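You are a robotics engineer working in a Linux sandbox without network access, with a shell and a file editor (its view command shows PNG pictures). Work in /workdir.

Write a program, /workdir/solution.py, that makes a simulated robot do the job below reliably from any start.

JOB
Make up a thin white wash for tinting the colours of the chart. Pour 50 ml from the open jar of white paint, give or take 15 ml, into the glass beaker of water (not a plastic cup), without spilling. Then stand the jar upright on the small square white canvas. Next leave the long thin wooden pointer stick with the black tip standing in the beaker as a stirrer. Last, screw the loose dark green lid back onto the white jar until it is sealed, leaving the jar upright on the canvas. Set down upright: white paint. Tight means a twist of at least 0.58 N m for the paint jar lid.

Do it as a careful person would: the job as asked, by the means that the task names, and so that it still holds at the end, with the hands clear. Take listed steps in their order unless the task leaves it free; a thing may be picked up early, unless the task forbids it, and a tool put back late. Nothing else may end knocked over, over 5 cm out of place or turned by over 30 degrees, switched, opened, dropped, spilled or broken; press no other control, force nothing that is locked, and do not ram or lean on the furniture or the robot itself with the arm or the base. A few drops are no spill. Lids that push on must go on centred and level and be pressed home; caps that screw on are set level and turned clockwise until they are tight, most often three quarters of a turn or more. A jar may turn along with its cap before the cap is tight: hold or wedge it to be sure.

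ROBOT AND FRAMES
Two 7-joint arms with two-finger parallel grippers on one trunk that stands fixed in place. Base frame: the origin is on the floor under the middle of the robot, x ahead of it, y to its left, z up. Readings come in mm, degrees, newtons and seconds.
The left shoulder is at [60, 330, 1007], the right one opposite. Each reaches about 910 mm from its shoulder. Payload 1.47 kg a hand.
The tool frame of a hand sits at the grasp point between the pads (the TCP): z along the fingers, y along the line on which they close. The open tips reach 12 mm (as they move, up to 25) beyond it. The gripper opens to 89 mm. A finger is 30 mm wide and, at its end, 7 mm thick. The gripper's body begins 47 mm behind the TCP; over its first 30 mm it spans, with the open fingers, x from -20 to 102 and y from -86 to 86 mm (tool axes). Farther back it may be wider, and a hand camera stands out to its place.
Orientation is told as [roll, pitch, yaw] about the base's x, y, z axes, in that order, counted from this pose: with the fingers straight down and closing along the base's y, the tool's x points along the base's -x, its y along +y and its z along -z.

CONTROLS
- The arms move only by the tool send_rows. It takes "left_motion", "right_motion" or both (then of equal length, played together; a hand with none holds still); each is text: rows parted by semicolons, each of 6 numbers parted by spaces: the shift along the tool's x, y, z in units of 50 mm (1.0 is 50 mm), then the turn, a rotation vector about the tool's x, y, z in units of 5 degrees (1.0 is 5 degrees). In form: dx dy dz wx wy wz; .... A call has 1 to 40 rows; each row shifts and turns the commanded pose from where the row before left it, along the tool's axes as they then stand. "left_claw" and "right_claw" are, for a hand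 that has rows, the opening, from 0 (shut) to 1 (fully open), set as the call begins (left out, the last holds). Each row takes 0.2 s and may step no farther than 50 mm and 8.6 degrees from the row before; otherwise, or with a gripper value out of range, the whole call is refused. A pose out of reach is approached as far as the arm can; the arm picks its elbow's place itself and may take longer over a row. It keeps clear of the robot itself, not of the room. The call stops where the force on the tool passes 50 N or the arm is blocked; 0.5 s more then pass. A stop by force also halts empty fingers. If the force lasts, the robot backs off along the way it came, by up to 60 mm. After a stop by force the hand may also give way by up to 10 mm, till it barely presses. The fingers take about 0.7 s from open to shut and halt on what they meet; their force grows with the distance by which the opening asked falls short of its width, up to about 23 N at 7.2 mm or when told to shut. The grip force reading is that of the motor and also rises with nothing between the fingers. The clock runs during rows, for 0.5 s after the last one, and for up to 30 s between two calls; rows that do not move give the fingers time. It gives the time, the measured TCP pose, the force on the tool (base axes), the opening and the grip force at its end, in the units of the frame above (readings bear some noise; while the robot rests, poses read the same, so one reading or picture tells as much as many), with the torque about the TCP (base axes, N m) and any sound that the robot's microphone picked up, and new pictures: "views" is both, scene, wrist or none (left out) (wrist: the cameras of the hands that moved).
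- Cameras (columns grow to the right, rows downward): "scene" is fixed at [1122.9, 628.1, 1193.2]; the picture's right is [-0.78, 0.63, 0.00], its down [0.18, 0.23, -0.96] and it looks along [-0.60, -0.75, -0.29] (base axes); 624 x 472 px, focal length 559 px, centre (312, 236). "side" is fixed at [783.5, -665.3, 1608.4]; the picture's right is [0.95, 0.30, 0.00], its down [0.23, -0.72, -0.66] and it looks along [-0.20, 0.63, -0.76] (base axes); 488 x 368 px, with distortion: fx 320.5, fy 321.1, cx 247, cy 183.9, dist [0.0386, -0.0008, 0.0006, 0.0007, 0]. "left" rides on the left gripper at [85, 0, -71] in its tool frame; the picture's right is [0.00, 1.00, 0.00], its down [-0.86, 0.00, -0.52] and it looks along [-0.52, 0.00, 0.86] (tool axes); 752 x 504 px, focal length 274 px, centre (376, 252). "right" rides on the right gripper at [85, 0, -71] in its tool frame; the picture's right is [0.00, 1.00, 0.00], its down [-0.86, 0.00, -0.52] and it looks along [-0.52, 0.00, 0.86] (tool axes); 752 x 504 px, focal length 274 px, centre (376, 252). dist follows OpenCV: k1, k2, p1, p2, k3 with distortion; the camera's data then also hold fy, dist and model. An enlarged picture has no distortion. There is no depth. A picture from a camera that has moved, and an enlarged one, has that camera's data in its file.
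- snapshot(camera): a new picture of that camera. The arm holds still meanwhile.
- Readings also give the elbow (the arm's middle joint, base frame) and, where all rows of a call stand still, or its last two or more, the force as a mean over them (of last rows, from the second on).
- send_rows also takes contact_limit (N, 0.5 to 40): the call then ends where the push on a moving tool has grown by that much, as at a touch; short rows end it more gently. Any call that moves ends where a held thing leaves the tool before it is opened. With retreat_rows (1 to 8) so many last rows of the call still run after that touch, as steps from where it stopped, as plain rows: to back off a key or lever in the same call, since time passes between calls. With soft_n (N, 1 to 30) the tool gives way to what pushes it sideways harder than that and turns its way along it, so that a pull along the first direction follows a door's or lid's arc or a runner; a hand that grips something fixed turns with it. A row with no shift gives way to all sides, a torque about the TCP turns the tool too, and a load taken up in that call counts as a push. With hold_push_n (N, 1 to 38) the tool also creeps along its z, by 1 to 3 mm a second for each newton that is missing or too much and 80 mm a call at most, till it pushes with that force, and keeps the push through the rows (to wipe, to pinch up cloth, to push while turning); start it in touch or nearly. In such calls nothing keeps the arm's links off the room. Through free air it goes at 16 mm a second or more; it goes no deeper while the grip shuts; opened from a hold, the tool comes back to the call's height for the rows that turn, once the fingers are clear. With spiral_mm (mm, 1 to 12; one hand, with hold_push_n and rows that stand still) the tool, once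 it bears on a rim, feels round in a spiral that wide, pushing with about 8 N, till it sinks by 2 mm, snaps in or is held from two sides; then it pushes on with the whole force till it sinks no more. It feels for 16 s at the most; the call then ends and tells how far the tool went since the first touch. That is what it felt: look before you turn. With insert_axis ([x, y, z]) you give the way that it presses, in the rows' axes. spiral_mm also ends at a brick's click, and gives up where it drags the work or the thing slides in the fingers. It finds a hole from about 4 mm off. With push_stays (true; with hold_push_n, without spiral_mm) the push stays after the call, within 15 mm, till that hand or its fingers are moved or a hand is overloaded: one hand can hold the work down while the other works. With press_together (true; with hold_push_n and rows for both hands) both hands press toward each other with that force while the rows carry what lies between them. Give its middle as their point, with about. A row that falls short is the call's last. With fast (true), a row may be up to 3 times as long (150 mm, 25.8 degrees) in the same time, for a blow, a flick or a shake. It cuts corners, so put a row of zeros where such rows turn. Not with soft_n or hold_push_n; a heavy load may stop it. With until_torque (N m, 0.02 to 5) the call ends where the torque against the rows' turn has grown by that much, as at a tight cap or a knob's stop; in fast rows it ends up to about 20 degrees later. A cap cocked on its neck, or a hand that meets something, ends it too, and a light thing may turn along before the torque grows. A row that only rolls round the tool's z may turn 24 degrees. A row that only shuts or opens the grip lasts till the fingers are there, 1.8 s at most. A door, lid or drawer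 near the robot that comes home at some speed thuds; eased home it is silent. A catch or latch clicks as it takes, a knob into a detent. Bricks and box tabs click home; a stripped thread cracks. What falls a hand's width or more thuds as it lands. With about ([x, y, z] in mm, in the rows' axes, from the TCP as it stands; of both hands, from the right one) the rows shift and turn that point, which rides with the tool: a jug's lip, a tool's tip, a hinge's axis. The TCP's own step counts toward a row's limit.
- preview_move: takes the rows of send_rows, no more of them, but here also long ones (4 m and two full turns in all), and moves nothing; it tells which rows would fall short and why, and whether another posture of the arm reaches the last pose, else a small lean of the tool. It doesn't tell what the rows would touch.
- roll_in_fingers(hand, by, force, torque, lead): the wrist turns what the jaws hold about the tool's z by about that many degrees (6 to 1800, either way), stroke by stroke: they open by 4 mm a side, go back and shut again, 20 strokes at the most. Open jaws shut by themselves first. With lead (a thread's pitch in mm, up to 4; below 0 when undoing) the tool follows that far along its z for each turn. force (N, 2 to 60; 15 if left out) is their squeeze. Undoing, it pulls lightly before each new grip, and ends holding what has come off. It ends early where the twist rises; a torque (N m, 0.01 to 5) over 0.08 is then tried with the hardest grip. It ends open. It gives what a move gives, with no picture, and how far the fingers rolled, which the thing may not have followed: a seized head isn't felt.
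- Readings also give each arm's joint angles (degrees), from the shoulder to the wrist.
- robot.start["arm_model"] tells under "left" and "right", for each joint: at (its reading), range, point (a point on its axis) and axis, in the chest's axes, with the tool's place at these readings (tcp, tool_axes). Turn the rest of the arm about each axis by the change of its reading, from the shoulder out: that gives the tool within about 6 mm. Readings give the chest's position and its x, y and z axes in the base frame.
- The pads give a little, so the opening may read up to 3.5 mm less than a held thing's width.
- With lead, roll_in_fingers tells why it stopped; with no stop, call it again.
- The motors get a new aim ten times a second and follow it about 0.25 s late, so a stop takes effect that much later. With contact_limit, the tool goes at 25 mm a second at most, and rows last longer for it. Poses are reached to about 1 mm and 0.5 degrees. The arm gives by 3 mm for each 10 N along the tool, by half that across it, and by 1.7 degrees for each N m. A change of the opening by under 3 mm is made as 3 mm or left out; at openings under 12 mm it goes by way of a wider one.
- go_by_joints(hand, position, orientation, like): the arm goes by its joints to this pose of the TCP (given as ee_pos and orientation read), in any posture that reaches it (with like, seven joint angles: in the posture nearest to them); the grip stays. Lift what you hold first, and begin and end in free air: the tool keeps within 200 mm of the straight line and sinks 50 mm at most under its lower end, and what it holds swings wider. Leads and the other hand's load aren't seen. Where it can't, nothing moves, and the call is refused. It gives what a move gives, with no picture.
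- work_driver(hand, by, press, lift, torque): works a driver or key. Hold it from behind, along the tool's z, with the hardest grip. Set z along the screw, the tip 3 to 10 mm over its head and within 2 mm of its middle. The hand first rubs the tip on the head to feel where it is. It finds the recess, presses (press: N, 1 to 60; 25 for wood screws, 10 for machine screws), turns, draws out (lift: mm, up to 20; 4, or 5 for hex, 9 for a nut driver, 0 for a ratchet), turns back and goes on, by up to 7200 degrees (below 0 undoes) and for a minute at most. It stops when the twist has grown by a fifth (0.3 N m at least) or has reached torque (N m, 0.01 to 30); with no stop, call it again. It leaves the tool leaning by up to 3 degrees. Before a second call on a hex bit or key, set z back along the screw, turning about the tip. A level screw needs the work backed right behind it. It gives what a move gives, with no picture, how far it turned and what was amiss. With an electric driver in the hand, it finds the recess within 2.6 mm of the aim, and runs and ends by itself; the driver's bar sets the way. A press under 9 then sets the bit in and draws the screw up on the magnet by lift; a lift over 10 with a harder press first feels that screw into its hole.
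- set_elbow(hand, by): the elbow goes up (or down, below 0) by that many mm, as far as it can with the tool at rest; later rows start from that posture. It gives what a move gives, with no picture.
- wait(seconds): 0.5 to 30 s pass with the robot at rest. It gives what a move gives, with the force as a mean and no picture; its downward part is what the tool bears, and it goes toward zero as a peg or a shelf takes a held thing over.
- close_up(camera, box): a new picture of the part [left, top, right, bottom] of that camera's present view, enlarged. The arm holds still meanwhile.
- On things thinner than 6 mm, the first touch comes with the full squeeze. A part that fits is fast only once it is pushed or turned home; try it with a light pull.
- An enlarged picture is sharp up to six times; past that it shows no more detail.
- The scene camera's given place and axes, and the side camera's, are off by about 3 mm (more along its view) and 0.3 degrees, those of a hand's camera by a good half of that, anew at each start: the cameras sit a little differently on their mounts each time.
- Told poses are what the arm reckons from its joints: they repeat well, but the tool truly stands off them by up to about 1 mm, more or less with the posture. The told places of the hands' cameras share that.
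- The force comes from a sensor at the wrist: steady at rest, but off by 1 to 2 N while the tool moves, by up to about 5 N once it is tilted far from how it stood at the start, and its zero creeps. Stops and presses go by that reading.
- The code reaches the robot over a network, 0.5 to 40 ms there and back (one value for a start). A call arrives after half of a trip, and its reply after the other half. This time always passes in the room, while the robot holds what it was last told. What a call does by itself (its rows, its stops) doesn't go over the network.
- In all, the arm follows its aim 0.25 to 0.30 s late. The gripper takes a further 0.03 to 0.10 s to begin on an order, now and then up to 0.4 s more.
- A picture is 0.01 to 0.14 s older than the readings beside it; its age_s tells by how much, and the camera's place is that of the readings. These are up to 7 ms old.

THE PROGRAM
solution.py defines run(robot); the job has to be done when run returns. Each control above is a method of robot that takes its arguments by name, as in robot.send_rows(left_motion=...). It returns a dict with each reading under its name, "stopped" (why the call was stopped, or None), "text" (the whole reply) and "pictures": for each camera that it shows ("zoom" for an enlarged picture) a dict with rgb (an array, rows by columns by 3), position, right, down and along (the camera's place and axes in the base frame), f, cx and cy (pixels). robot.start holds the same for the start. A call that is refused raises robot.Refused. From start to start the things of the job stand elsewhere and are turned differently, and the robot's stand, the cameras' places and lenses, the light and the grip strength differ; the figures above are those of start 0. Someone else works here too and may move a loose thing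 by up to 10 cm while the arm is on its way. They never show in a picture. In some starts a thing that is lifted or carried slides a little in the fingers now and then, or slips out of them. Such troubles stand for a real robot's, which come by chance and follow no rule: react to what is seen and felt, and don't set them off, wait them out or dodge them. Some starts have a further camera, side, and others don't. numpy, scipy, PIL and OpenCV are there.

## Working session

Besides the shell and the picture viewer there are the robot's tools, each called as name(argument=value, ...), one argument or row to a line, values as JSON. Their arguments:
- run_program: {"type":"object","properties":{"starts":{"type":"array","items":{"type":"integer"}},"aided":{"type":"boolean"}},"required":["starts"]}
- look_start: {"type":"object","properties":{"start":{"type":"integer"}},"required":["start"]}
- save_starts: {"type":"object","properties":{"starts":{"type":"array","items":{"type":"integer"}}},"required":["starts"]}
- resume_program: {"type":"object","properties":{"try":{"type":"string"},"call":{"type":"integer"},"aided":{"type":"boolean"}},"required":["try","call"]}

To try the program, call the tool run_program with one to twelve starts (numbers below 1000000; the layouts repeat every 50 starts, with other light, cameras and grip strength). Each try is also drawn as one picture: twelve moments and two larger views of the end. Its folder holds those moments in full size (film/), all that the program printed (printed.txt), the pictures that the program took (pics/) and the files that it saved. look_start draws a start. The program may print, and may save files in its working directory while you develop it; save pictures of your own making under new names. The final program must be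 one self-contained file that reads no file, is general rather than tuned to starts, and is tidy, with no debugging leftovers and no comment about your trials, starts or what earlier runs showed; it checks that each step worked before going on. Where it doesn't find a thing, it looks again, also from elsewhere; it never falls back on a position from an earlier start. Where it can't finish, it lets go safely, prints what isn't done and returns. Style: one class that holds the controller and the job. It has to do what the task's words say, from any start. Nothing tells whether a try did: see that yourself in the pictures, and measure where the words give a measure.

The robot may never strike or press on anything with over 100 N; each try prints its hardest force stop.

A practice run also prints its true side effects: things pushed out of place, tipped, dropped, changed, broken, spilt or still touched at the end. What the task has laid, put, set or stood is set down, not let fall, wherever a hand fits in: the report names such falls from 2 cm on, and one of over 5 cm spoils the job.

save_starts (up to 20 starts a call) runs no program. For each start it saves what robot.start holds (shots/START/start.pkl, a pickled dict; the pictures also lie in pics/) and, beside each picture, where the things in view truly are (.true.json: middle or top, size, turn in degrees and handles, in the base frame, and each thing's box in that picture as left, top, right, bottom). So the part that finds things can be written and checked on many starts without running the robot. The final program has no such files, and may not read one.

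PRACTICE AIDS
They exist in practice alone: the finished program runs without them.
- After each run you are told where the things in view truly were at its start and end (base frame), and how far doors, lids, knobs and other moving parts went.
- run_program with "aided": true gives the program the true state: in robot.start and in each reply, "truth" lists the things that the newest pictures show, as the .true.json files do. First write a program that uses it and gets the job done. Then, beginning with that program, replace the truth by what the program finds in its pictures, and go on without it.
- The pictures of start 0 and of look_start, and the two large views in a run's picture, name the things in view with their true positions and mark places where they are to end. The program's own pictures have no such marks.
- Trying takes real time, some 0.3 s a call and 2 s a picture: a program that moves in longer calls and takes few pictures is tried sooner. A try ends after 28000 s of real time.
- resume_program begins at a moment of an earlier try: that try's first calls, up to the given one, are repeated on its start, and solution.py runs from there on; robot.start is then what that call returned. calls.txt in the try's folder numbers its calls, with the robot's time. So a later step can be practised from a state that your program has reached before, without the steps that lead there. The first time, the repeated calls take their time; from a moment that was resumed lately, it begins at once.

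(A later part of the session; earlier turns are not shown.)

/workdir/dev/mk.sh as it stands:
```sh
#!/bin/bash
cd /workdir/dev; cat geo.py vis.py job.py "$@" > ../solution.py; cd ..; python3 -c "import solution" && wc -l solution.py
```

resume_program(
  try="022_start106",
  call=79,
)

```text
start 106: the program ran to its end; ended at 393 s after 167 calls; force stops 0; side effects: none; picture: runs/027_start106/film.png
truly, at the start (base frame, mm): white paint jar middle [670.0, 0.0, 824.0], turned -90.0 degrees; brush water pot middle [793.0, 263.0, 809.0], turned -5.0 degrees; mini canvas middle [669.0, -211.0, 768.0], turned -85.0 degrees; pointer stick middle [606.0, 144.0, 765.0], turned 8.0 degrees; paint jar lid middle [540.0, -100.0, 771.0], turned -90.0 degrees; pencil middle [520.0, -330.0, 764.0], turned -84.0 degrees
truly, at the end (base frame, mm): white paint jar middle [670.0, -216.0, 839.0], turned -127.0 degrees; brush water pot middle [793.0, 263.0, 809.0], turned -5.0 degrees; mini canvas middle [669.0, -211.0, 768.0], turned -85.0 degrees; pointer stick middle [835.0, 279.0, 881.0], turned -162.0 degrees; paint jar lid middle [670.0, -216.0, 894.0], turned 44.0 degrees; pencil middle [520.0, -330.0, 764.0], turned -84.0 degrees; eraser middle [565.0, -320.0, 766.0], turned -102.0 degrees; taped chart of green mixes middle [584.0, 241.0, 761.0], turned -90.0 degrees; masking tape strip middle [486.0, 75.0, 761.0], turned -90.0 degrees; masking tape strip middle [511.0, 75.0, 761.0], turned -90.0 degrees; masking tape strip middle [536.0, 75.0, 761.0], turned -90.0 degrees; masking tape strip middle [561.0, 75.0, 761.0], turned -90.0 degrees; masking tape strip middle [586.0, 75.0, 761.0], turned -90.0 degrees; long tape strip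 middle [654.0, 130.0, 761.0], turned -90.0 degrees; masking tape strip middle [612.0, 75.0, 761.0], turned -90.0 degrees; masking tape strip middle [637.0, 75.0, 761.0], turned -90.0 degrees
truly, parts that move: magenta tube lid turns from 0 (shut) to 150 (open) degrees: 0 at the start, 0 to 0 on the way, 0 at the end; ochre tube lid turns from 0 (shut) to 150 (open) degrees: -0 at the start, -0 to -0 on the way, -0 at the end; lemon tube lid turns from 0 (shut) to 150 (open) degrees: -0 at the start, -0 to -0 on the way, -0 at the end; paint scale tare button slides from 0 (shut) to 2 (open) mm: -0 at the start, -0 to -0 on the way, -0 at the end
overturned False
passed by right
overturned True
passed by right
overturned False
True True 0.8 262.37669394266914
```

```bash
cd /workdir; bash dev/mk.sh; cp solution.py dev/final_v5.py
```

```text
1177 solution.py
```

run_program(
  starts=[200,203,205,207,208,209,213,214,216,217,220,221],
)

```text
start 200: the program ran to its end; ended at 416 s after 296 calls; force stops 0; side effects: none; picture: runs/028_start200/film.png
truly, at the start (base frame, mm): white paint jar middle [720.0, -50.0, 824.0], turned -90.0 degrees; brush water pot middle [811.0, 234.0, 809.0], turned 114.0 degrees; mini canvas middle [720.0, -344.0, 768.0], turned 82.0 degrees; pointer stick middle [656.0, 94.0, 765.0], turned 8.0 degrees
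truly, at the end (base frame, mm): white paint jar middle [706.0, -332.0, 839.0], turned -151.0 degrees; brush water pot middle [811.0, 234.0, 809.0], turned 114.0 degrees; mini canvas middle [702.0, -326.0, 768.0], turned 83.0 degrees; pointer stick middle [855.0, 255.0, 885.0], turned -157.0 degrees; paint jar lid middle [706.0, -332.0, 894.0], turned 33.0 degrees; pencil middle [570.0, -380.0, 764.0], turned -84.0 degrees; eraser middle [615.0, -370.0, 766.0], turned -102.0 degrees; taped chart of green mixes middle [634.0, 191.0, 761.0], turned -90.0 degrees; masking tape strip middle [536.0, 25.0, 761.0], turned -90.0 degrees; masking tape strip middle [561.0, 25.0, 761.0], turned -90.0 degrees; masking tape strip middle [586.0, 25.0, 761.0], turned -90.0 degrees; masking tape strip middle [611.0, 25.0, 761.0], turned -90.0 degrees; masking tape strip middle [636.0, 25.0, 761.0], turned -90.0 degrees; long tape strip middle [704.0, 80.0, 761.0], turned -90.0 degrees; masking tape strip middle [662.0, 25.0, 761.0], turned -90.0 degrees; masking tape strip middle [687.0, 25.0, 761.0], turned -90.0 degrees
truly, parts that move: ochre tube lid turns from 0 (shut) to 150 (open) degrees: -0 at the start, -0 to -0 on the way, -0 at the end; lemon tube lid turns from 0 (shut) to 150 (open) degrees: -0 at the start, -0 to -0 on the way, -0 at the end; magenta tube lid turns from 0 (shut) to 150 (open) degrees: 0 at the start, 0 to 0 on the way, 0 at the end; paint scale tare button slides from 0 (shut) to 2 (open) mm: -0 at the start, -0 to -0 on the way, -0 at the end
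pour_paint: stopped in row 6 (left hand): the held thing left the tool; the commanded pose is now the measured one
pour_paint: the jar has slid too far down in the fingers
stand_jar: the jar has slid too far down in the fingers
Done: about 53 ml poured, the stirrer stands, and the lid took 1.00 N m after 282 degrees.

start 203: the program ran to its end; ended at 276 s after 192 calls; force stops 0; side effects: none; picture: runs/028_start203/film.png
truly, at the start (base frame, mm): white paint jar middle [620.0, -50.0, 824.0], turned -90.0 degrees; brush water pot middle [678.0, 354.0, 809.0], turned 62.0 degrees; mini canvas middle [573.0, -256.0, 768.0], turned 82.0 degrees; pointer stick middle [556.0, 95.0, 765.0], turned 8.0 degrees; paint jar lid middle [490.0, -150.0, 771.0], turned -90.0 degrees; masking tape strip middle [436.0, 25.0, 761.0], turned -90.0 degrees; masking tape strip middle [461.0, 25.0, 761.0], turned -90.0 degrees; taped chart of green mixes middle [534.0, 191.0, 761.0], turned -90.0 degrees; masking tape strip middle [486.0, 25.0, 761.0], turned -90.0 degrees; masking tape strip middle [511.0, 25.0, 761.0], turned -90.0 degrees; masking tape strip middle [536.0, 25.0, 761.0], turned -90.0 degrees; masking tape strip middle [562.0, 25.0, 761.0], turned -90.0 degrees; long tape strip middle [604.0, 80.0, 761.0], turned -90.0 degrees; pencil middle [470.0, -380.0, 764.0], turned -84.0 degrees; masking tape strip middle [587.0, 25.0, 761.0], turned -90.0 degrees; long tape strip middle [603.0, -19.0, 761.0], turned -90.0 degrees
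truly, at the end (base frame, mm): white paint jar middle [574.0, -257.0, 839.0], turned -132.0 degrees; brush water pot middle [678.0, 354.0, 809.0], turned 62.0 degrees; mini canvas middle [573.0, -256.0, 768.0], turned 82.0 degrees; pointer stick middle [716.0, 379.0, 880.0], turned -148.0 degrees; paint jar lid middle [574.0, -257.0, 894.0], turned 45.0 degrees; pencil middle [470.0, -380.0, 764.0], turned -84.0 degrees; eraser middle [515.0, -370.0, 766.0], turned -102.0 degrees; taped chart of green mixes middle [534.0, 191.0, 761.0], turned -90.0 degrees; long tape strip middle [604.0, 80.0, 761.0], turned -90.0 degrees; masking tape strip middle [461.0, 25.0, 761.0], turned -90.0 degrees; masking tape strip middle [486.0, 25.0, 761.0], turned -90.0 degrees; masking tape strip middle [436.0, 25.0, 761.0], turned -90.0 degrees; masking tape strip middle [511.0, 25.0, 761.0], turned -90.0 degrees; masking tape strip middle [536.0, 25.0, 761.0], turned -90.0 degrees; masking tape strip middle [562.0, 25.0, 761.0], turned -90.0 degrees; taped chart of red mixes middle [708.0, 192.0, 761.0], turned -90.0 degrees
truly, parts that move: lemon tube lid turns from 0 (shut) to 150 (open) degrees: -0 at the start, -0 to -0 on the way, -0 at the end; ochre tube lid turns from 0 (shut) to 150 (open) degrees: -0 at the start, -0 to -0 on the way, -0 at the end; magenta tube lid turns from 0 (shut) to 150 (open) degrees: 0 at the start, 0 to 0 on the way, 0 at the end; paint scale tare button slides from 0 (shut) to 2 (open) mm: -0 at the start, -0 to -0 on the way, -0 at the end
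Done: about 52 ml poured, the stirrer stands, and the lid took 0.81 N m after 262 degrees.

start 205: the program ran to its end; ended at 256 s after 181 calls; force stops 0; side effects: none; picture: runs/028_start205/film.png
truly, at the start (base frame, mm): white paint jar middle [670.0, -50.0, 824.0], turned -90.0 degrees; brush water pot middle [788.0, 240.0, 809.0], turned -92.0 degrees; mini canvas middle [684.0, -240.0, 768.0], turned -39.0 degrees; pointer stick middle [606.0, 94.0, 765.0], turned 8.0 degrees; paint jar lid middle [540.0, -150.0, 771.0], turned -90.0 degrees; masking tape strip middle [486.0, 25.0, 761.0], turned -90.0 degrees; masking tape strip middle [511.0, 25.0, 761.0], turned -90.0 degrees; masking tape strip middle [536.0, 25.0, 761.0], turned -90.0 degrees; pencil middle [520.0, -380.0, 764.0], turned -84.0 degrees; masking tape strip middle [561.0, 25.0, 761.0], turned -90.0 degrees; taped chart of green mixes middle [584.0, 191.0, 761.0], turned -90.0 degrees; eraser middle [565.0, -370.0, 766.0], turned -102.0 degrees; masking tape strip middle [586.0, 25.0, 761.0], turned -90.0 degrees; masking tape strip middle [612.0, 25.0, 761.0], turned -90.0 degrees; masking tape strip middle [637.0, 25.0, 761.0], turned -90.0 degrees; long tape strip middle [654.0, 80.0, 761.0], turned -90.0 degrees
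truly, at the end (base frame, mm): white paint jar middle [681.0, -238.0, 839.0], turned -130.0 degrees; brush water pot middle [788.0, 240.0, 809.0], turned -92.0 degrees; mini canvas middle [684.0, -240.0, 768.0], turned -39.0 degrees; pointer stick middle [827.0, 255.0, 881.0], turned -156.0 degrees; paint jar lid middle [681.0, -238.0, 894.0], turned 27.0 degrees; pencil middle [520.0, -380.0, 764.0], turned -84.0 degrees; eraser middle [565.0, -370.0, 766.0], turned -102.0 degrees; taped chart of green mixes middle [584.0, 191.0, 761.0], turned -90.0 degrees; masking tape strip middle [486.0, 25.0, 761.0], turned -90.0 degrees; masking tape strip middle [511.0, 25.0, 761.0], turned -90.0 degrees; masking tape strip middle [536.0, 25.0, 761.0], turned -90.0 degrees; masking tape strip middle [561.0, 25.0, 761.0], turned -90.0 degrees; long tape strip middle [654.0, 80.0, 761.0], turned -90.0 degrees; masking tape strip middle [586.0, 25.0, 761.0], turned -90.0 degrees; masking tape strip middle [612.0, 25.0, 761.0], turned -90.0 degrees; masking tape strip middle [637.0, 25.0, 761.0], turned -90.0 degrees
truly, parts that move: ochre tube lid turns from 0 (shut) to 150 (open) degrees: -0 at the start, -0 to -0 on the way, -0 at the end; lemon tube lid turns from 0 (shut) to 150 (open) degrees: -0 at the start, -0 to -0 on the way, -0 at the end; magenta tube lid turns from 0 (shut) to 150 (open) degrees: 0 at the start, 0 to 0 on the way, 0 at the end; paint scale tare button slides from 0 (shut) to 2 (open) mm: -0 at the start, -0 to -0 on the way, -0 at the end
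Done: about 46 ml poured, the stirrer stands, and the lid took 0.88 N m after 267 degrees.

start 207: the program ran to its end; ended at 314 s after 211 calls; force stops 0; side effects: none; picture: runs/028_start207/film.png
truly, at the start (base frame, mm): white paint jar middle [720.0, 0.0, 824.0], turned -90.0 degrees; brush water pot middle [840.0, 279.0, 809.0], turned -170.0 degrees; mini canvas middle [716.0, -226.0, 768.0], turned 97.0 degrees; pointer stick middle [656.0, 144.0, 765.0], turned 8.0 degrees; paint jar lid middle [590.0, -100.0, 771.0], turned -90.0 degrees; masking tape strip middle [536.0, 75.0, 761.0], turned -90.0 degrees; pencil middle [570.0, -330.0, 764.0], turned -84.0 degrees
truly, at the end (base frame, mm): white paint jar middle [718.0, -232.0, 839.0], turned -131.0 degrees; brush water pot middle [840.0, 279.0, 809.0], turned -170.0 degrees; mini canvas middle [716.0, -226.0, 768.0], turned 97.0 degrees; pointer stick middle [883.0, 281.0, 880.0], turned -177.0 degrees; paint jar lid middle [718.0, -232.0, 894.0], turned 41.0 degrees; pencil middle [570.0, -330.0, 764.0], turned -84.0 degrees; eraser middle [615.0, -320.0, 766.0], turned -102.0 degrees; taped chart of green mixes middle [634.0, 241.0, 761.0], turned -90.0 degrees; masking tape strip middle [536.0, 75.0, 761.0], turned -90.0 degrees; masking tape strip middle [561.0, 75.0, 761.0], turned -90.0 degrees; masking tape strip middle [586.0, 75.0, 761.0], turned -90.0 degrees; masking tape strip middle [611.0, 75.0, 761.0], turned -90.0 degrees; masking tape strip middle [636.0, 75.0, 761.0], turned -90.0 degrees; masking tape strip middle [662.0, 75.0, 761.0], turned -90.0 degrees; long tape strip middle [704.0, 130.0, 761.0], turned -90.0 degrees; masking tape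 strip middle [687.0, 75.0, 761.0], turned -90.0 degrees
truly, parts that move: ochre tube lid turns from 0 (shut) to 150 (open) degrees: -0 at the start, -0 to -0 on the way, -0 at the end; lemon tube lid turns from 0 (shut) to 150 (open) degrees: -0 at the start, -0 to -0 on the way, -0 at the end; magenta tube lid turns from 0 (shut) to 150 (open) degrees: 0 at the start, 0 to 0 on the way, 0 at the end; paint scale tare button slides from 0 (shut) to 2 (open) mm: -0 at the start, -0 to -0 on the way, -0 at the end
Done: about 49 ml poured, the stirrer stands, and the lid took 0.82 N m after 275 degrees.

start 208: the program ran to its end; ended at 265 s after 181 calls; force stops 0; side effects: none; picture: runs/028_start208/film.png
truly, at the start (base frame, mm): white paint jar middle [620.0, 0.0, 824.0], turned -90.0 degrees; brush water pot middle [681.0, 362.0, 809.0], turned -147.0 degrees; mini canvas middle [620.0, -252.0, 768.0], turned 15.0 degrees; pointer stick middle [556.0, 145.0, 765.0], turned 8.0 degrees; paint jar lid middle [490.0, -100.0, 771.0], turned -90.0 degrees; masking tape strip middle [436.0, 75.0, 761.0], turned -90.0 degrees; masking tape strip middle [461.0, 75.0, 761.0], turned -90.0 degrees; masking tape strip middle [486.0, 75.0, 761.0], turned -90.0 degrees; masking tape strip middle [511.0, 75.0, 761.0], turned -90.0 degrees; taped chart of green mixes middle [534.0, 241.0, 761.0], turned -90.0 degrees; masking tape strip middle [536.0, 75.0, 761.0], turned -90.0 degrees
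truly, at the end (base frame, mm): white paint jar middle [614.0, -258.0, 839.0], turned -135.0 degrees; brush water pot middle [682.0, 362.0, 809.0], turned -147.0 degrees; mini canvas middle [620.0, -252.0, 768.0], turned 15.0 degrees; pointer stick middle [721.0, 387.0, 882.0], turned -150.0 degrees; paint jar lid middle [614.0, -258.0, 894.0], turned 43.0 degrees; pencil middle [470.0, -330.0, 764.0], turned -84.0 degrees; eraser middle [515.0, -320.0, 766.0], turned -102.0 degrees; taped chart of green mixes middle [534.0, 241.0, 761.0], turned -90.0 degrees; masking tape strip middle [461.0, 75.0, 761.0], turned -90.0 degrees; masking tape strip middle [486.0, 75.0, 761.0], turned -90.0 degrees; masking tape strip middle [436.0, 75.0, 761.0], turned -90.0 degrees; long tape strip middle [604.0, 130.0, 761.0], turned -90.0 degrees; masking tape strip middle [511.0, 75.0, 761.0], turned -90.0 degrees; masking tape strip middle [536.0, 75.0, 761.0], turned -90.0 degrees; masking tape strip middle [562.0, 75.0, 761.0], turned -90.0 degrees; masking tape strip middle [587.0, 75.0, 761.0], turned -90.0 degrees
truly, parts that move: lemon tube lid turns from 0 (shut) to 150 (open) degrees: -0 at the start, -0 to -0 on the way, -0 at the end; ochre tube lid turns from 0 (shut) to 150 (open) degrees: -0 at the start, -0 to -0 on the way, -0 at the end; magenta tube lid turns from 0 (shut) to 150 (open) degrees: 0 at the start, 0 to 0 on the way, 0 at the end; paint scale tare button slides from 0 (shut) to 2 (open) mm: -0 at the start, -0 to -0 on the way, -0 at the end
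Done: about 53 ml poured, the stirrer stands, and the lid took 0.80 N m after 265 degrees.

start 209: the program ran to its end; ended at 300 s after 200 calls; force stops 0; side effects: none; picture: runs/028_start209/film.png
truly, at the start (base frame, mm): white paint jar middle [670.0, -50.0, 824.0], turned -90.0 degrees; brush water pot middle [738.0, 325.0, 809.0], turned -171.0 degrees; mini canvas middle [718.0, -326.0, 768.0], turned 35.0 degrees; pointer stick middle [606.0, 94.0, 765.0], turned 8.0 degrees; masking tape strip middle [486.0, 25.0, 761.0], turned -90.0 degrees; masking tape strip middle [511.0, 25.0, 761.0], turned -90.0 degrees; masking tape strip middle [536.0, 25.0, 761.0], turned -90.0 degrees; paint jar lid middle [540.0, -150.0, 771.0], turned -90.0 degrees; masking tape strip middle [561.0, 25.0, 761.0], turned -90.0 degrees; taped chart of green mixes middle [584.0, 191.0, 761.0], turned -90.0 degrees; masking tape strip middle [586.0, 25.0, 761.0], turned -90.0 degrees; masking tape strip middle [612.0, 25.0, 761.0], turned -90.0 degrees
truly, at the end (base frame, mm): white paint jar middle [721.0, -327.0, 839.0], turned -110.0 degrees; brush water pot middle [738.0, 325.0, 809.0], turned -171.0 degrees; mini canvas middle [718.0, -326.0, 768.0], turned 35.0 degrees; pointer stick middle [782.0, 332.0, 878.0], turned -172.0 degrees; paint jar lid middle [721.0, -327.0, 894.0], turned 62.0 degrees; pencil middle [520.0, -380.0, 764.0], turned -84.0 degrees; eraser middle [565.0, -370.0, 766.0], turned -102.0 degrees; taped chart of green mixes middle [584.0, 191.0, 761.0], turned -90.0 degrees; masking tape strip middle [486.0, 25.0, 761.0], turned -90.0 degrees; masking tape strip middle [511.0, 25.0, 761.0], turned -90.0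 degrees; masking tape strip middle [536.0, 25.0, 761.0], turned -90.0 degrees; masking tape strip middle [561.0, 25.0, 761.0], turned -90.0 degrees; long tape strip middle [654.0, 80.0, 761.0], turned -90.0 degrees; masking tape strip middle [586.0, 25.0, 761.0], turned -90.0 degrees; masking tape strip middle [612.0, 25.0, 761.0], turned -90.0 degrees; masking tape strip middle [637.0, 25.0, 761.0], turned -90.0 degrees
truly, parts that move: lemon tube lid turns from 0 (shut) to 150 (open) degrees: -0 at the start, -0 to -0 on the way, -0 at the end; ochre tube lid turns from 0 (shut) to 150 (open) degrees: -0 at the start, -0 to -0 on the way, -0 at the end; magenta tube lid turns from 0 (shut) to 150 (open) degrees: 0 at the start, 0 to 0 on the way, 0 at the end; paint scale tare button slides from 0 (shut) to 2 (open) mm: -0 at the start, -0 to -0 on the way, -0 at the end
Done: about 53 ml poured, the stirrer stands, and the lid took 0.87 N m after 251 degrees.

start 213: the program ran to its end; ended at 532 s after 285 calls; force stops 0; side effects: canvas was pushed out of place; picture: runs/028_start213/film.png
truly, at the start (base frame, mm): white paint jar middle [670.0, -100.0, 824.0], turned -90.0 degrees; brush water pot middle [772.0, 138.0, 809.0], turned -146.0 degrees; mini canvas middle [741.0, -391.0, 768.0], turned -87.0 degrees; pointer stick middle [606.0, 44.0, 765.0], turned 8.0 degrees; paint jar lid middle [540.0, -200.0, 771.0], turned -90.0 degrees; pencil middle [520.0, -430.0, 764.0], turned -84.0 degrees; eraser middle [565.0, -420.0, 766.0], turned -102.0 degrees; masking tape strip middle [486.0, -25.0, 761.0], turned -90.0 degrees; masking tape strip middle [511.0, -25.0, 761.0], turned -90.0 degrees; masking tape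 strip middle [536.0, -25.0, 761.0], turned -90.0 degrees; taped chart of green mixes middle [584.0, 141.0, 761.0], turned -90.0 degrees
truly, at the end (base frame, mm): white paint jar middle [694.0, -341.0, 839.0], turned -126.0 degrees; brush water pot middle [773.0, 138.0, 809.0], turned -146.0 degrees; mini canvas middle [694.0, -344.0, 768.0], turned -87.0 degrees; pointer stick middle [608.0, 42.0, 765.0], turned 9.0 degrees; pencil middle [520.0, -430.0, 764.0], turned -84.0 degrees; paint jar lid middle [540.0, -200.0, 771.0], turned -90.0 degrees; eraser middle [565.0, -420.0, 766.0], turned -102.0 degrees; taped chart of green mixes middle [584.0, 141.0, 761.0], turned -90.0 degrees; masking tape strip middle [487.0, -26.0, 761.0], turned -90.0 degrees; masking tape strip middle [511.0, -25.0, 761.0], turned -90.0 degrees; masking tape strip middle [536.0, -25.0, 761.0], turned -90.0 degrees; long tape strip middle [654.0, 30.0, 761.0], turned -90.0 degrees; masking tape strip middle [561.0, -25.0, 761.0], turned -90.0 degrees; masking tape strip middle [587.0, -25.0, 761.0], turned -90.0 degrees; masking tape strip middle [612.0, -25.0, 761.0], turned -90.0 degrees; taped chart of red mixes middle [758.0, 142.0, 761.0], turned -90.0 degrees
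truly, parts that move: ochre tube lid turns from 0 (shut) to 150 (open) degrees: -0 at the start, -0 to -0 on the way, -0 at the end; magenta tube lid turns from 0 (shut) to 150 (open) degrees: 0 at the start, 0 to 0 on the way, 0 at the end; lemon tube lid turns from 0 (shut) to 150 (open) degrees: -0 at the start, -0 to -0 on the way, -0 at the end; paint scale tare button slides from 0 (shut) to 2 (open) mm: -0 at the start, -0 to -0 on the way, -0 at the end
add_stirrer: the beaker is not where it should be
add_stirrer: the beaker is not where it should be
add_stirrer: the beaker is not where it should be
add_stirrer: the beaker is not where it should be
add_stirrer: the beaker is not where it should be
Not done: stand the stick in the beaker; screw the lid on; leave the canvas, with the jar on it, in its place

start 214: the program ran to its end; ended at 298 s after 202 calls; force stops 0; side effects: none; picture: runs/028_start214/film.png
truly, at the start (base frame, mm): white paint jar middle [670.0, 0.0, 824.0], turned -90.0 degrees; brush water pot middle [780.0, 278.0, 809.0], turned -152.0 degrees; mini canvas middle [715.0, -286.0, 768.0], turned 148.0 degrees; pointer stick middle [606.0, 144.0, 765.0], turned 8.0 degrees; masking tape strip middle [486.0, 75.0, 761.0], turned -90.0 degrees; masking tape strip middle [511.0, 75.0, 761.0], turned -90.0 degrees; paint jar lid middle [540.0, -100.0, 771.0], turned -90.0 degrees; masking tape strip middle [536.0, 75.0, 761.0], turned -90.0 degrees; taped chart of green mixes middle [584.0, 241.0, 761.0], turned -90.0 degrees; masking tape strip middle [561.0, 75.0, 761.0], turned -90.0 degrees
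truly, at the end (base frame, mm): white paint jar middle [714.0, -287.0, 839.0], turned -125.0 degrees; brush water pot middle [780.0, 278.0, 809.0], turned -152.0 degrees; mini canvas middle [715.0, -286.0, 768.0], turned 148.0 degrees; pointer stick middle [819.0, 299.0, 878.0], turned -152.0 degrees; paint jar lid middle [714.0, -287.0, 894.0], turned 47.0 degrees; pencil middle [520.0, -330.0, 764.0], turned -84.0 degrees; eraser middle [565.0, -320.0, 766.0], turned -102.0 degrees; taped chart of green mixes middle [584.0, 241.0, 761.0], turned -90.0 degrees; masking tape strip middle [486.0, 75.0, 761.0], turned -90.0 degrees; masking tape strip middle [511.0, 75.0, 761.0], turned -90.0 degrees; masking tape strip middle [536.0, 75.0, 761.0], turned -90.0 degrees; masking tape strip middle [561.0, 75.0, 761.0], turned -90.0 degrees; masking tape strip middle [586.0, 75.0, 761.0], turned -90.0 degrees; long tape strip middle [654.0, 130.0, 761.0], turned -90.0 degrees; masking tape strip middle [612.0, 75.0, 761.0], turned -90.0 degrees; masking tape strip middle [637.0, 75.0, 761.0], turned -90.0 degrees
truly, parts that move: ochre tube lid turns from 0 (shut) to 150 (open) degrees: -0 at the start, -0 to -0 on the way, -0 at the end; lemon tube lid turns from 0 (shut) to 150 (open) degrees: -0 at the start, -0 to -0 on the way, -0 at the end; magenta tube lid turns from 0 (shut) to 150 (open) degrees: 0 at the start, 0 to 0 on the way, 0 at the end; paint scale tare button slides from 0 (shut) to 2 (open) mm: -0 at the start, -0 to -0 on the way, -0 at the end; pouring medium pump slides from 0 (shut) to 13 (open) mm: -0 at the start, -0 to -0 on the way, -0 at the end
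Done: about 45 ml poured, the stirrer stands, and the lid took 0.80 N m after 259 degrees.

start 216: the program ran to its end; ended at 296 s after 201 calls; force stops 0; side effects: none; picture: runs/028_start216/film.png
truly, at the start (base frame, mm): white paint jar middle [720.0, -50.0, 824.0], turned -90.0 degrees; brush water pot middle [838.0, 371.0, 809.0], turned -136.0 degrees; mini canvas middle [736.0, -308.0, 768.0], turned -42.0 degrees; pointer stick middle [656.0, 94.0, 765.0], turned 8.0 degrees; paint jar lid middle [590.0, -150.0, 771.0], turned -90.0 degrees; masking tape strip middle [536.0, 25.0, 761.0], turned -90.0 degrees; masking tape strip middle [561.0, 25.0, 761.0], turned -90.0 degrees
truly, at the end (base frame, mm): white paint jar middle [726.0, -303.0, 839.0], turned -127.0 degrees; brush water pot middle [838.0, 371.0, 809.0], turned -136.0 degrees; mini canvas middle [736.0, -308.0, 768.0], turned -42.0 degrees; pointer stick middle [872.0, 401.0, 879.0], turned -145.0 degrees; paint jar lid middle [726.0, -303.0, 894.0], turned 48.0 degrees; pencil middle [570.0, -380.0, 764.0], turned -84.0 degrees; eraser middle [615.0, -370.0, 766.0], turned -102.0 degrees; taped chart of green mixes middle [634.0, 191.0, 761.0], turned -90.0 degrees; masking tape strip middle [536.0, 25.0, 761.0], turned -90.0 degrees; masking tape strip middle [561.0, 25.0, 761.0], turned -90.0 degrees; masking tape strip middle [586.0, 25.0, 761.0], turned -90.0 degrees; masking tape strip middle [611.0, 25.0, 761.0], turned -90.0 degrees; masking tape strip middle [636.0, 25.0, 761.0], turned -90.0 degrees; long tape strip middle [704.0, 80.0, 761.0], turned -90.0 degrees; masking tape strip middle [662.0, 25.0, 761.0], turned -90.0 degrees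; masking tape strip middle [687.0, 25.0, 761.0], turned -90.0 degrees
truly, parts that move: lemon tube lid turns from 0 (shut) to 150 (open) degrees: -0 at the start, -0 to -0 on the way, -0 at the end; ochre tube lid turns from 0 (shut) to 150 (open) degrees: -0 at the start, -0 to -0 on the way, -0 at the end; magenta tube lid turns from 0 (shut) to 150 (open) degrees: 0 at the start, 0 to 0 on the way, 0 at the end; paint scale tare button slides from 0 (shut) to 2 (open) mm: -0 at the start, -0 to -0 on the way, -0 at the end
Done: about 56 ml poured, the stirrer stands, and the lid took 0.79 N m after 262 degrees.

start 217: the program ran to its end; ended at 301 s after 200 calls; force stops 0; side effects: none; picture: runs/028_start217/film.png
truly, at the start (base frame, mm): white paint jar middle [720.0, -50.0, 824.0], turned -90.0 degrees; brush water pot middle [818.0, 349.0, 809.0], turned 16.0 degrees; mini canvas middle [737.0, -294.0, 768.0], turned 117.0 degrees; pointer stick middle [656.0, 94.0, 765.0], turned 8.0 degrees; paint jar lid middle [590.0, -150.0, 771.0], turned -90.0 degrees; taped chart of green mixes middle [634.0, 191.0, 761.0], turned -90.0 degrees; masking tape strip middle [536.0, 25.0, 761.0], turned -90.0 degrees; masking tape strip middle [561.0, 25.0, 761.0], turned -90.0 degrees
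truly, at the end (base frame, mm): white paint jar middle [743.0, -302.0, 839.0], turned -144.0 degrees; brush water pot middle [818.0, 349.0, 809.0], turned 16.0 degrees; mini canvas middle [737.0, -294.0, 768.0], turned 117.0 degrees; pointer stick middle [860.0, 370.0, 883.0], turned -153.0 degrees; pencil middle [570.0, -380.0, 764.0], turned -84.0 degrees; paint jar lid middle [743.0, -302.0, 894.0], turned 31.0 degrees; eraser middle [615.0, -370.0, 766.0], turned -102.0 degrees; taped chart of green mixes middle [634.0, 191.0, 761.0], turned -90.0 degrees; masking tape strip middle [536.0, 25.0, 761.0], turned -90.0 degrees; masking tape strip middle [561.0, 25.0, 761.0], turned -90.0 degrees; masking tape strip middle [586.0, 25.0, 761.0], turned -90.0 degrees; masking tape strip middle [611.0, 25.0, 761.0], turned -90.0 degrees; masking tape strip middle [636.0, 25.0, 761.0], turned -90.0 degrees; long tape strip middle [704.0, 80.0, 761.0], turned -90.0 degrees; masking tape strip middle [662.0, 25.0, 761.0], turned -90.0 degrees; masking tape strip middle [687.0, 25.0, 761.0], turned -90.0 degrees
truly, parts that move: lemon tube lid turns from 0 (shut) to 150 (open) degrees: -0 at the start, -0 to -0 on the way, -0 at the end; ochre tube lid turns from 0 (shut) to 150 (open) degrees: -0 at the start, -0 to -0 on the way, -0 at the end; magenta tube lid turns from 0 (shut) to 150 (open) degrees: 0 at the start, 0 to 0 on the way, 0 at the end; paint scale tare button slides from 0 (shut) to 2 (open) mm: -0 at the start, -0 to -0 on the way, -0 at the end
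Done: about 50 ml poured, the stirrer stands, and the lid took 0.77 N m after 274 degrees.

start 220: the program ran to its end; ended at 265 s after 182 calls; force stops 0; side effects: none; picture: runs/028_start220/film.png
truly, at the start (base frame, mm): white paint jar middle [670.0, 0.0, 824.0], turned -90.0 degrees; brush water pot middle [736.0, 250.0, 809.0], turned 70.0 degrees; mini canvas middle [677.0, -256.0, 768.0], turned 54.0 degrees; pointer stick middle [606.0, 145.0, 765.0], turned 8.0 degrees; masking tape strip middle [486.0, 75.0, 761.0], turned -90.0 degrees; masking tape strip middle [511.0, 75.0, 761.0], turned -90.0 degrees; masking tape strip middle [536.0, 75.0, 761.0], turned -90.0 degrees; paint jar lid middle [540.0, -100.0, 771.0], turned -90.0 degrees; masking tape strip middle [561.0, 75.0, 761.0], turned -90.0 degrees; taped chart of green mixes middle [584.0, 241.0, 761.0], turned -90.0 degrees; masking tape strip middle [586.0, 75.0, 761.0], turned -90.0 degrees
truly, at the end (base frame, mm): white paint jar middle [680.0, -257.0, 839.0], turned -129.0 degrees; brush water pot middle [736.0, 250.0, 809.0], turned 70.0 degrees; mini canvas middle [677.0, -256.0, 768.0], turned 54.0 degrees; pointer stick middle [785.0, 260.0, 885.0], turned -171.0 degrees; paint jar lid middle [680.0, -257.0, 894.0], turned 48.0 degrees; pencil middle [520.0, -330.0, 764.0], turned -84.0 degrees; eraser middle [565.0, -320.0, 766.0], turned -102.0 degrees; taped chart of green mixes middle [584.0, 241.0, 761.0], turned -90.0 degrees; masking tape strip middle [486.0, 75.0, 761.0], turned -90.0 degrees; masking tape strip middle [511.0, 75.0, 761.0], turned -90.0 degrees; masking tape strip middle [536.0, 75.0, 761.0], turned -90.0 degrees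; masking tape strip middle [561.0, 75.0, 761.0], turned -90.0 degrees; masking tape strip middle [586.0, 75.0, 761.0], turned -90.0 degrees; long tape strip middle [654.0, 130.0, 761.0], turned -90.0 degrees; masking tape strip middle [612.0, 75.0, 761.0], turned -90.0 degrees; masking tape strip middle [637.0, 75.0, 761.0], turned -90.0 degrees
truly, parts that move: ochre tube lid turns from 0 (shut) to 150 (open) degrees: -0 at the start, -0 to -0 on the way, -0 at the end; magenta tube lid turns from 0 (shut) to 150 (open) degrees: 0 at the start, 0 to 0 on the way, 0 at the end; lemon tube lid turns from 0 (shut) to 150 (open) degrees: -0 at the start, -0 to -0 on the way, -0 at the end; paint scale tare button slides from 0 (shut) to 2 (open) mm: -0 at the start, -0 to -0 on the way, -0 at the end
Done: about 49 ml poured, the stirrer stands, and the lid took 0.76 N m after 264 degrees.

start 221: the program ran to its end; ended at 262 s after 185 calls; force stops 0; side effects: none; picture: runs/028_start221/film.png
truly, at the start (base frame, mm): white paint jar middle [670.0, 0.0, 824.0], turned -90.0 degrees; brush water pot middle [749.0, 301.0, 809.0], turned 58.0 degrees; mini canvas middle [658.0, -199.0, 768.0], turned 151.0 degrees; pointer stick middle [606.0, 144.0, 765.0], turned 8.0 degrees; taped chart of green mixes middle [584.0, 241.0, 761.0], turned -90.0 degrees; masking tape strip middle [486.0, 75.0, 761.0], turned -90.0 degrees; masking tape strip middle [511.0, 75.0, 761.0], turned -90.0 degrees; paint jar lid middle [540.0, -100.0, 771.0], turned -90.0 degrees; masking tape strip middle [536.0, 75.0, 761.0], turned -90.0 degrees; masking tape strip middle [561.0, 75.0, 761.0], turned -90.0 degrees; masking tape strip middle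 [586.0, 75.0, 761.0], turned -90.0 degrees; masking tape strip middle [612.0, 75.0, 761.0], turned -90.0 degrees; long tape strip middle [654.0, 130.0, 761.0], turned -90.0 degrees; masking tape strip middle [637.0, 75.0, 761.0], turned -90.0 degrees
truly, at the end (base frame, mm): white paint jar middle [661.0, -200.0, 839.0], turned -125.0 degrees; brush water pot middle [750.0, 301.0, 809.0], turned 59.0 degrees; mini canvas middle [658.0, -199.0, 768.0], turned 151.0 degrees; pointer stick middle [788.0, 325.0, 880.0], turned -150.0 degrees; paint jar lid middle [661.0, -200.0, 894.0], turned 41.0 degrees; pencil middle [520.0, -330.0, 764.0], turned -84.0 degrees; eraser middle [565.0, -320.0, 766.0], turned -102.0 degrees; taped chart of green mixes middle [584.0, 241.0, 761.0], turned -90.0 degrees; masking tape strip middle [486.0, 75.0, 761.0], turned -90.0 degrees; masking tape strip middle [511.0, 75.0, 761.0], turned -90.0 degrees; masking tape strip middle [536.0, 75.0, 761.0], turned -90.0 degrees; masking tape strip middle [561.0, 75.0, 761.0], turned -90.0 degrees; masking tape strip middle [586.0, 75.0, 761.0], turned -90.0 degrees; long tape strip middle [654.0, 130.0, 761.0], turned -90.0 degrees; masking tape strip middle [612.0, 75.0, 761.0], turned -90.0 degrees; masking tape strip middle [637.0, 75.0, 761.0], turned -90.0 degrees
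truly, parts that move: ochre tube lid turns from 0 (shut) to 150 (open) degrees: -0 at the start, -0 to -0 on the way, -0 at the end; lemon tube lid turns from 0 (shut) to 150 (open) degrees: -0 at the start, -0 to -0 on the way, -0 at the end; magenta tube lid turns from 0 (shut) to 150 (open) degrees: 0 at the start, 0 to 0 on the way, 0 at the end; paint scale tare button slides from 0 (shut) to 2 (open) mm: -0 at the start, -0 to -0 on the way, -0 at the end
Done: about 53 ml poured, the stirrer stands, and the lid took 0.79 N m after 266 degrees.
```

```bash
cd /workdir; ls runs/028_start213/pics | tail -30; cat runs/028_start213/printed.txt; wc -l dev/*.py solution.py
```

```text
264_zoom.json
264_zoom.png
266_zoom.json
266_zoom.png
267_zoom.json
267_zoom.png
269_left.json
269_left.png
271_left.json
271_left.png
281_zoom.json
281_zoom.png
294_zoom.json
294_zoom.png
295_zoom.json
295_zoom.png
297_zoom.json
297_zoom.png
300_zoom.json
300_zoom.png
302_zoom.json
302_zoom.png
303_zoom.json
303_zoom.png
305_left.json
305_left.png
308_left.json
308_left.png
317_zoom.json
317_zoom.png
add_stirrer: the beaker is not where it should be
add_stirrer: the beaker is not where it should be
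add_stirrer: the beaker is not where it should be
add_stirrer: the beaker is not where it should be
add_stirrer: the beaker is not where it should be
Not done: stand the stick in the beaker; screw the lid on; leave the canvas, with the jar on it, in its place
     5 dev/chk.py
     8 dev/data.py
    70 dev/dbg.py
    74 dev/dry.py
    32 dev/e1.py
    46 dev/e2.py
    73 dev/e3.py
   159 dev/e4.py
    29 dev/e5.py
  1068 dev/final_v1.py
  1103 dev/final_v2.py
  1140 dev/final_v3.py
  1166 dev/final_v4.py
  1177 dev/final_v5.py
    43 dev/g1.py
   115 dev/geo.py
   741 dev/job.py
   629 dev/job_before_final.py
   699 dev/job_v3.py
    19 dev/k1.py
    13 dev/k2.py
    12 dev/k3.py
    17 dev/k4.py
   101 dev/lib.py
    19 dev/lv1.py
    25 dev/lv2.py
    28 dev/lv3.py
    15 dev/lvv.py
    26 dev/m1.py
    14 dev/mont.py
     3 dev/p1.py
     9 dev/p2.py
    13 dev/p3.py
    17 dev/p4.py
    10 dev/p5.py
    17 dev/p6.py
    15 dev/p7.py
    36 dev/paths.py
    14 dev/reach2.py
    17 dev/reach3.py
    18 dev/reach4.py
    15 dev/s1.py
    10 dev/s2.py
     9 dev/s3.py
    11 dev/s4.py
    16 dev/s5.py
    10 dev/s6.py
     4 dev/s7.py
    13 dev/sdata.py
    12 dev/sm.py
     7 dev/t.py
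    10 dev/t2.py
    14 dev/truth.py
    17 dev/tv.py
    16 dev/tv2.py
    20 dev/tv3.py
    20 dev/tv4.py
    14 dev/tv5.py
    30 dev/tv6.py
    37 dev/tv7.py
    22 dev/tv8.py
    16 dev/tv9.py
   321 dev/vis.py
    71 dev/vis0.py
   326 dev/vis_v3.py
    77 dev/wbase.py
     5 dev/wtail.py
  1177 solution.py
 11135 total
```

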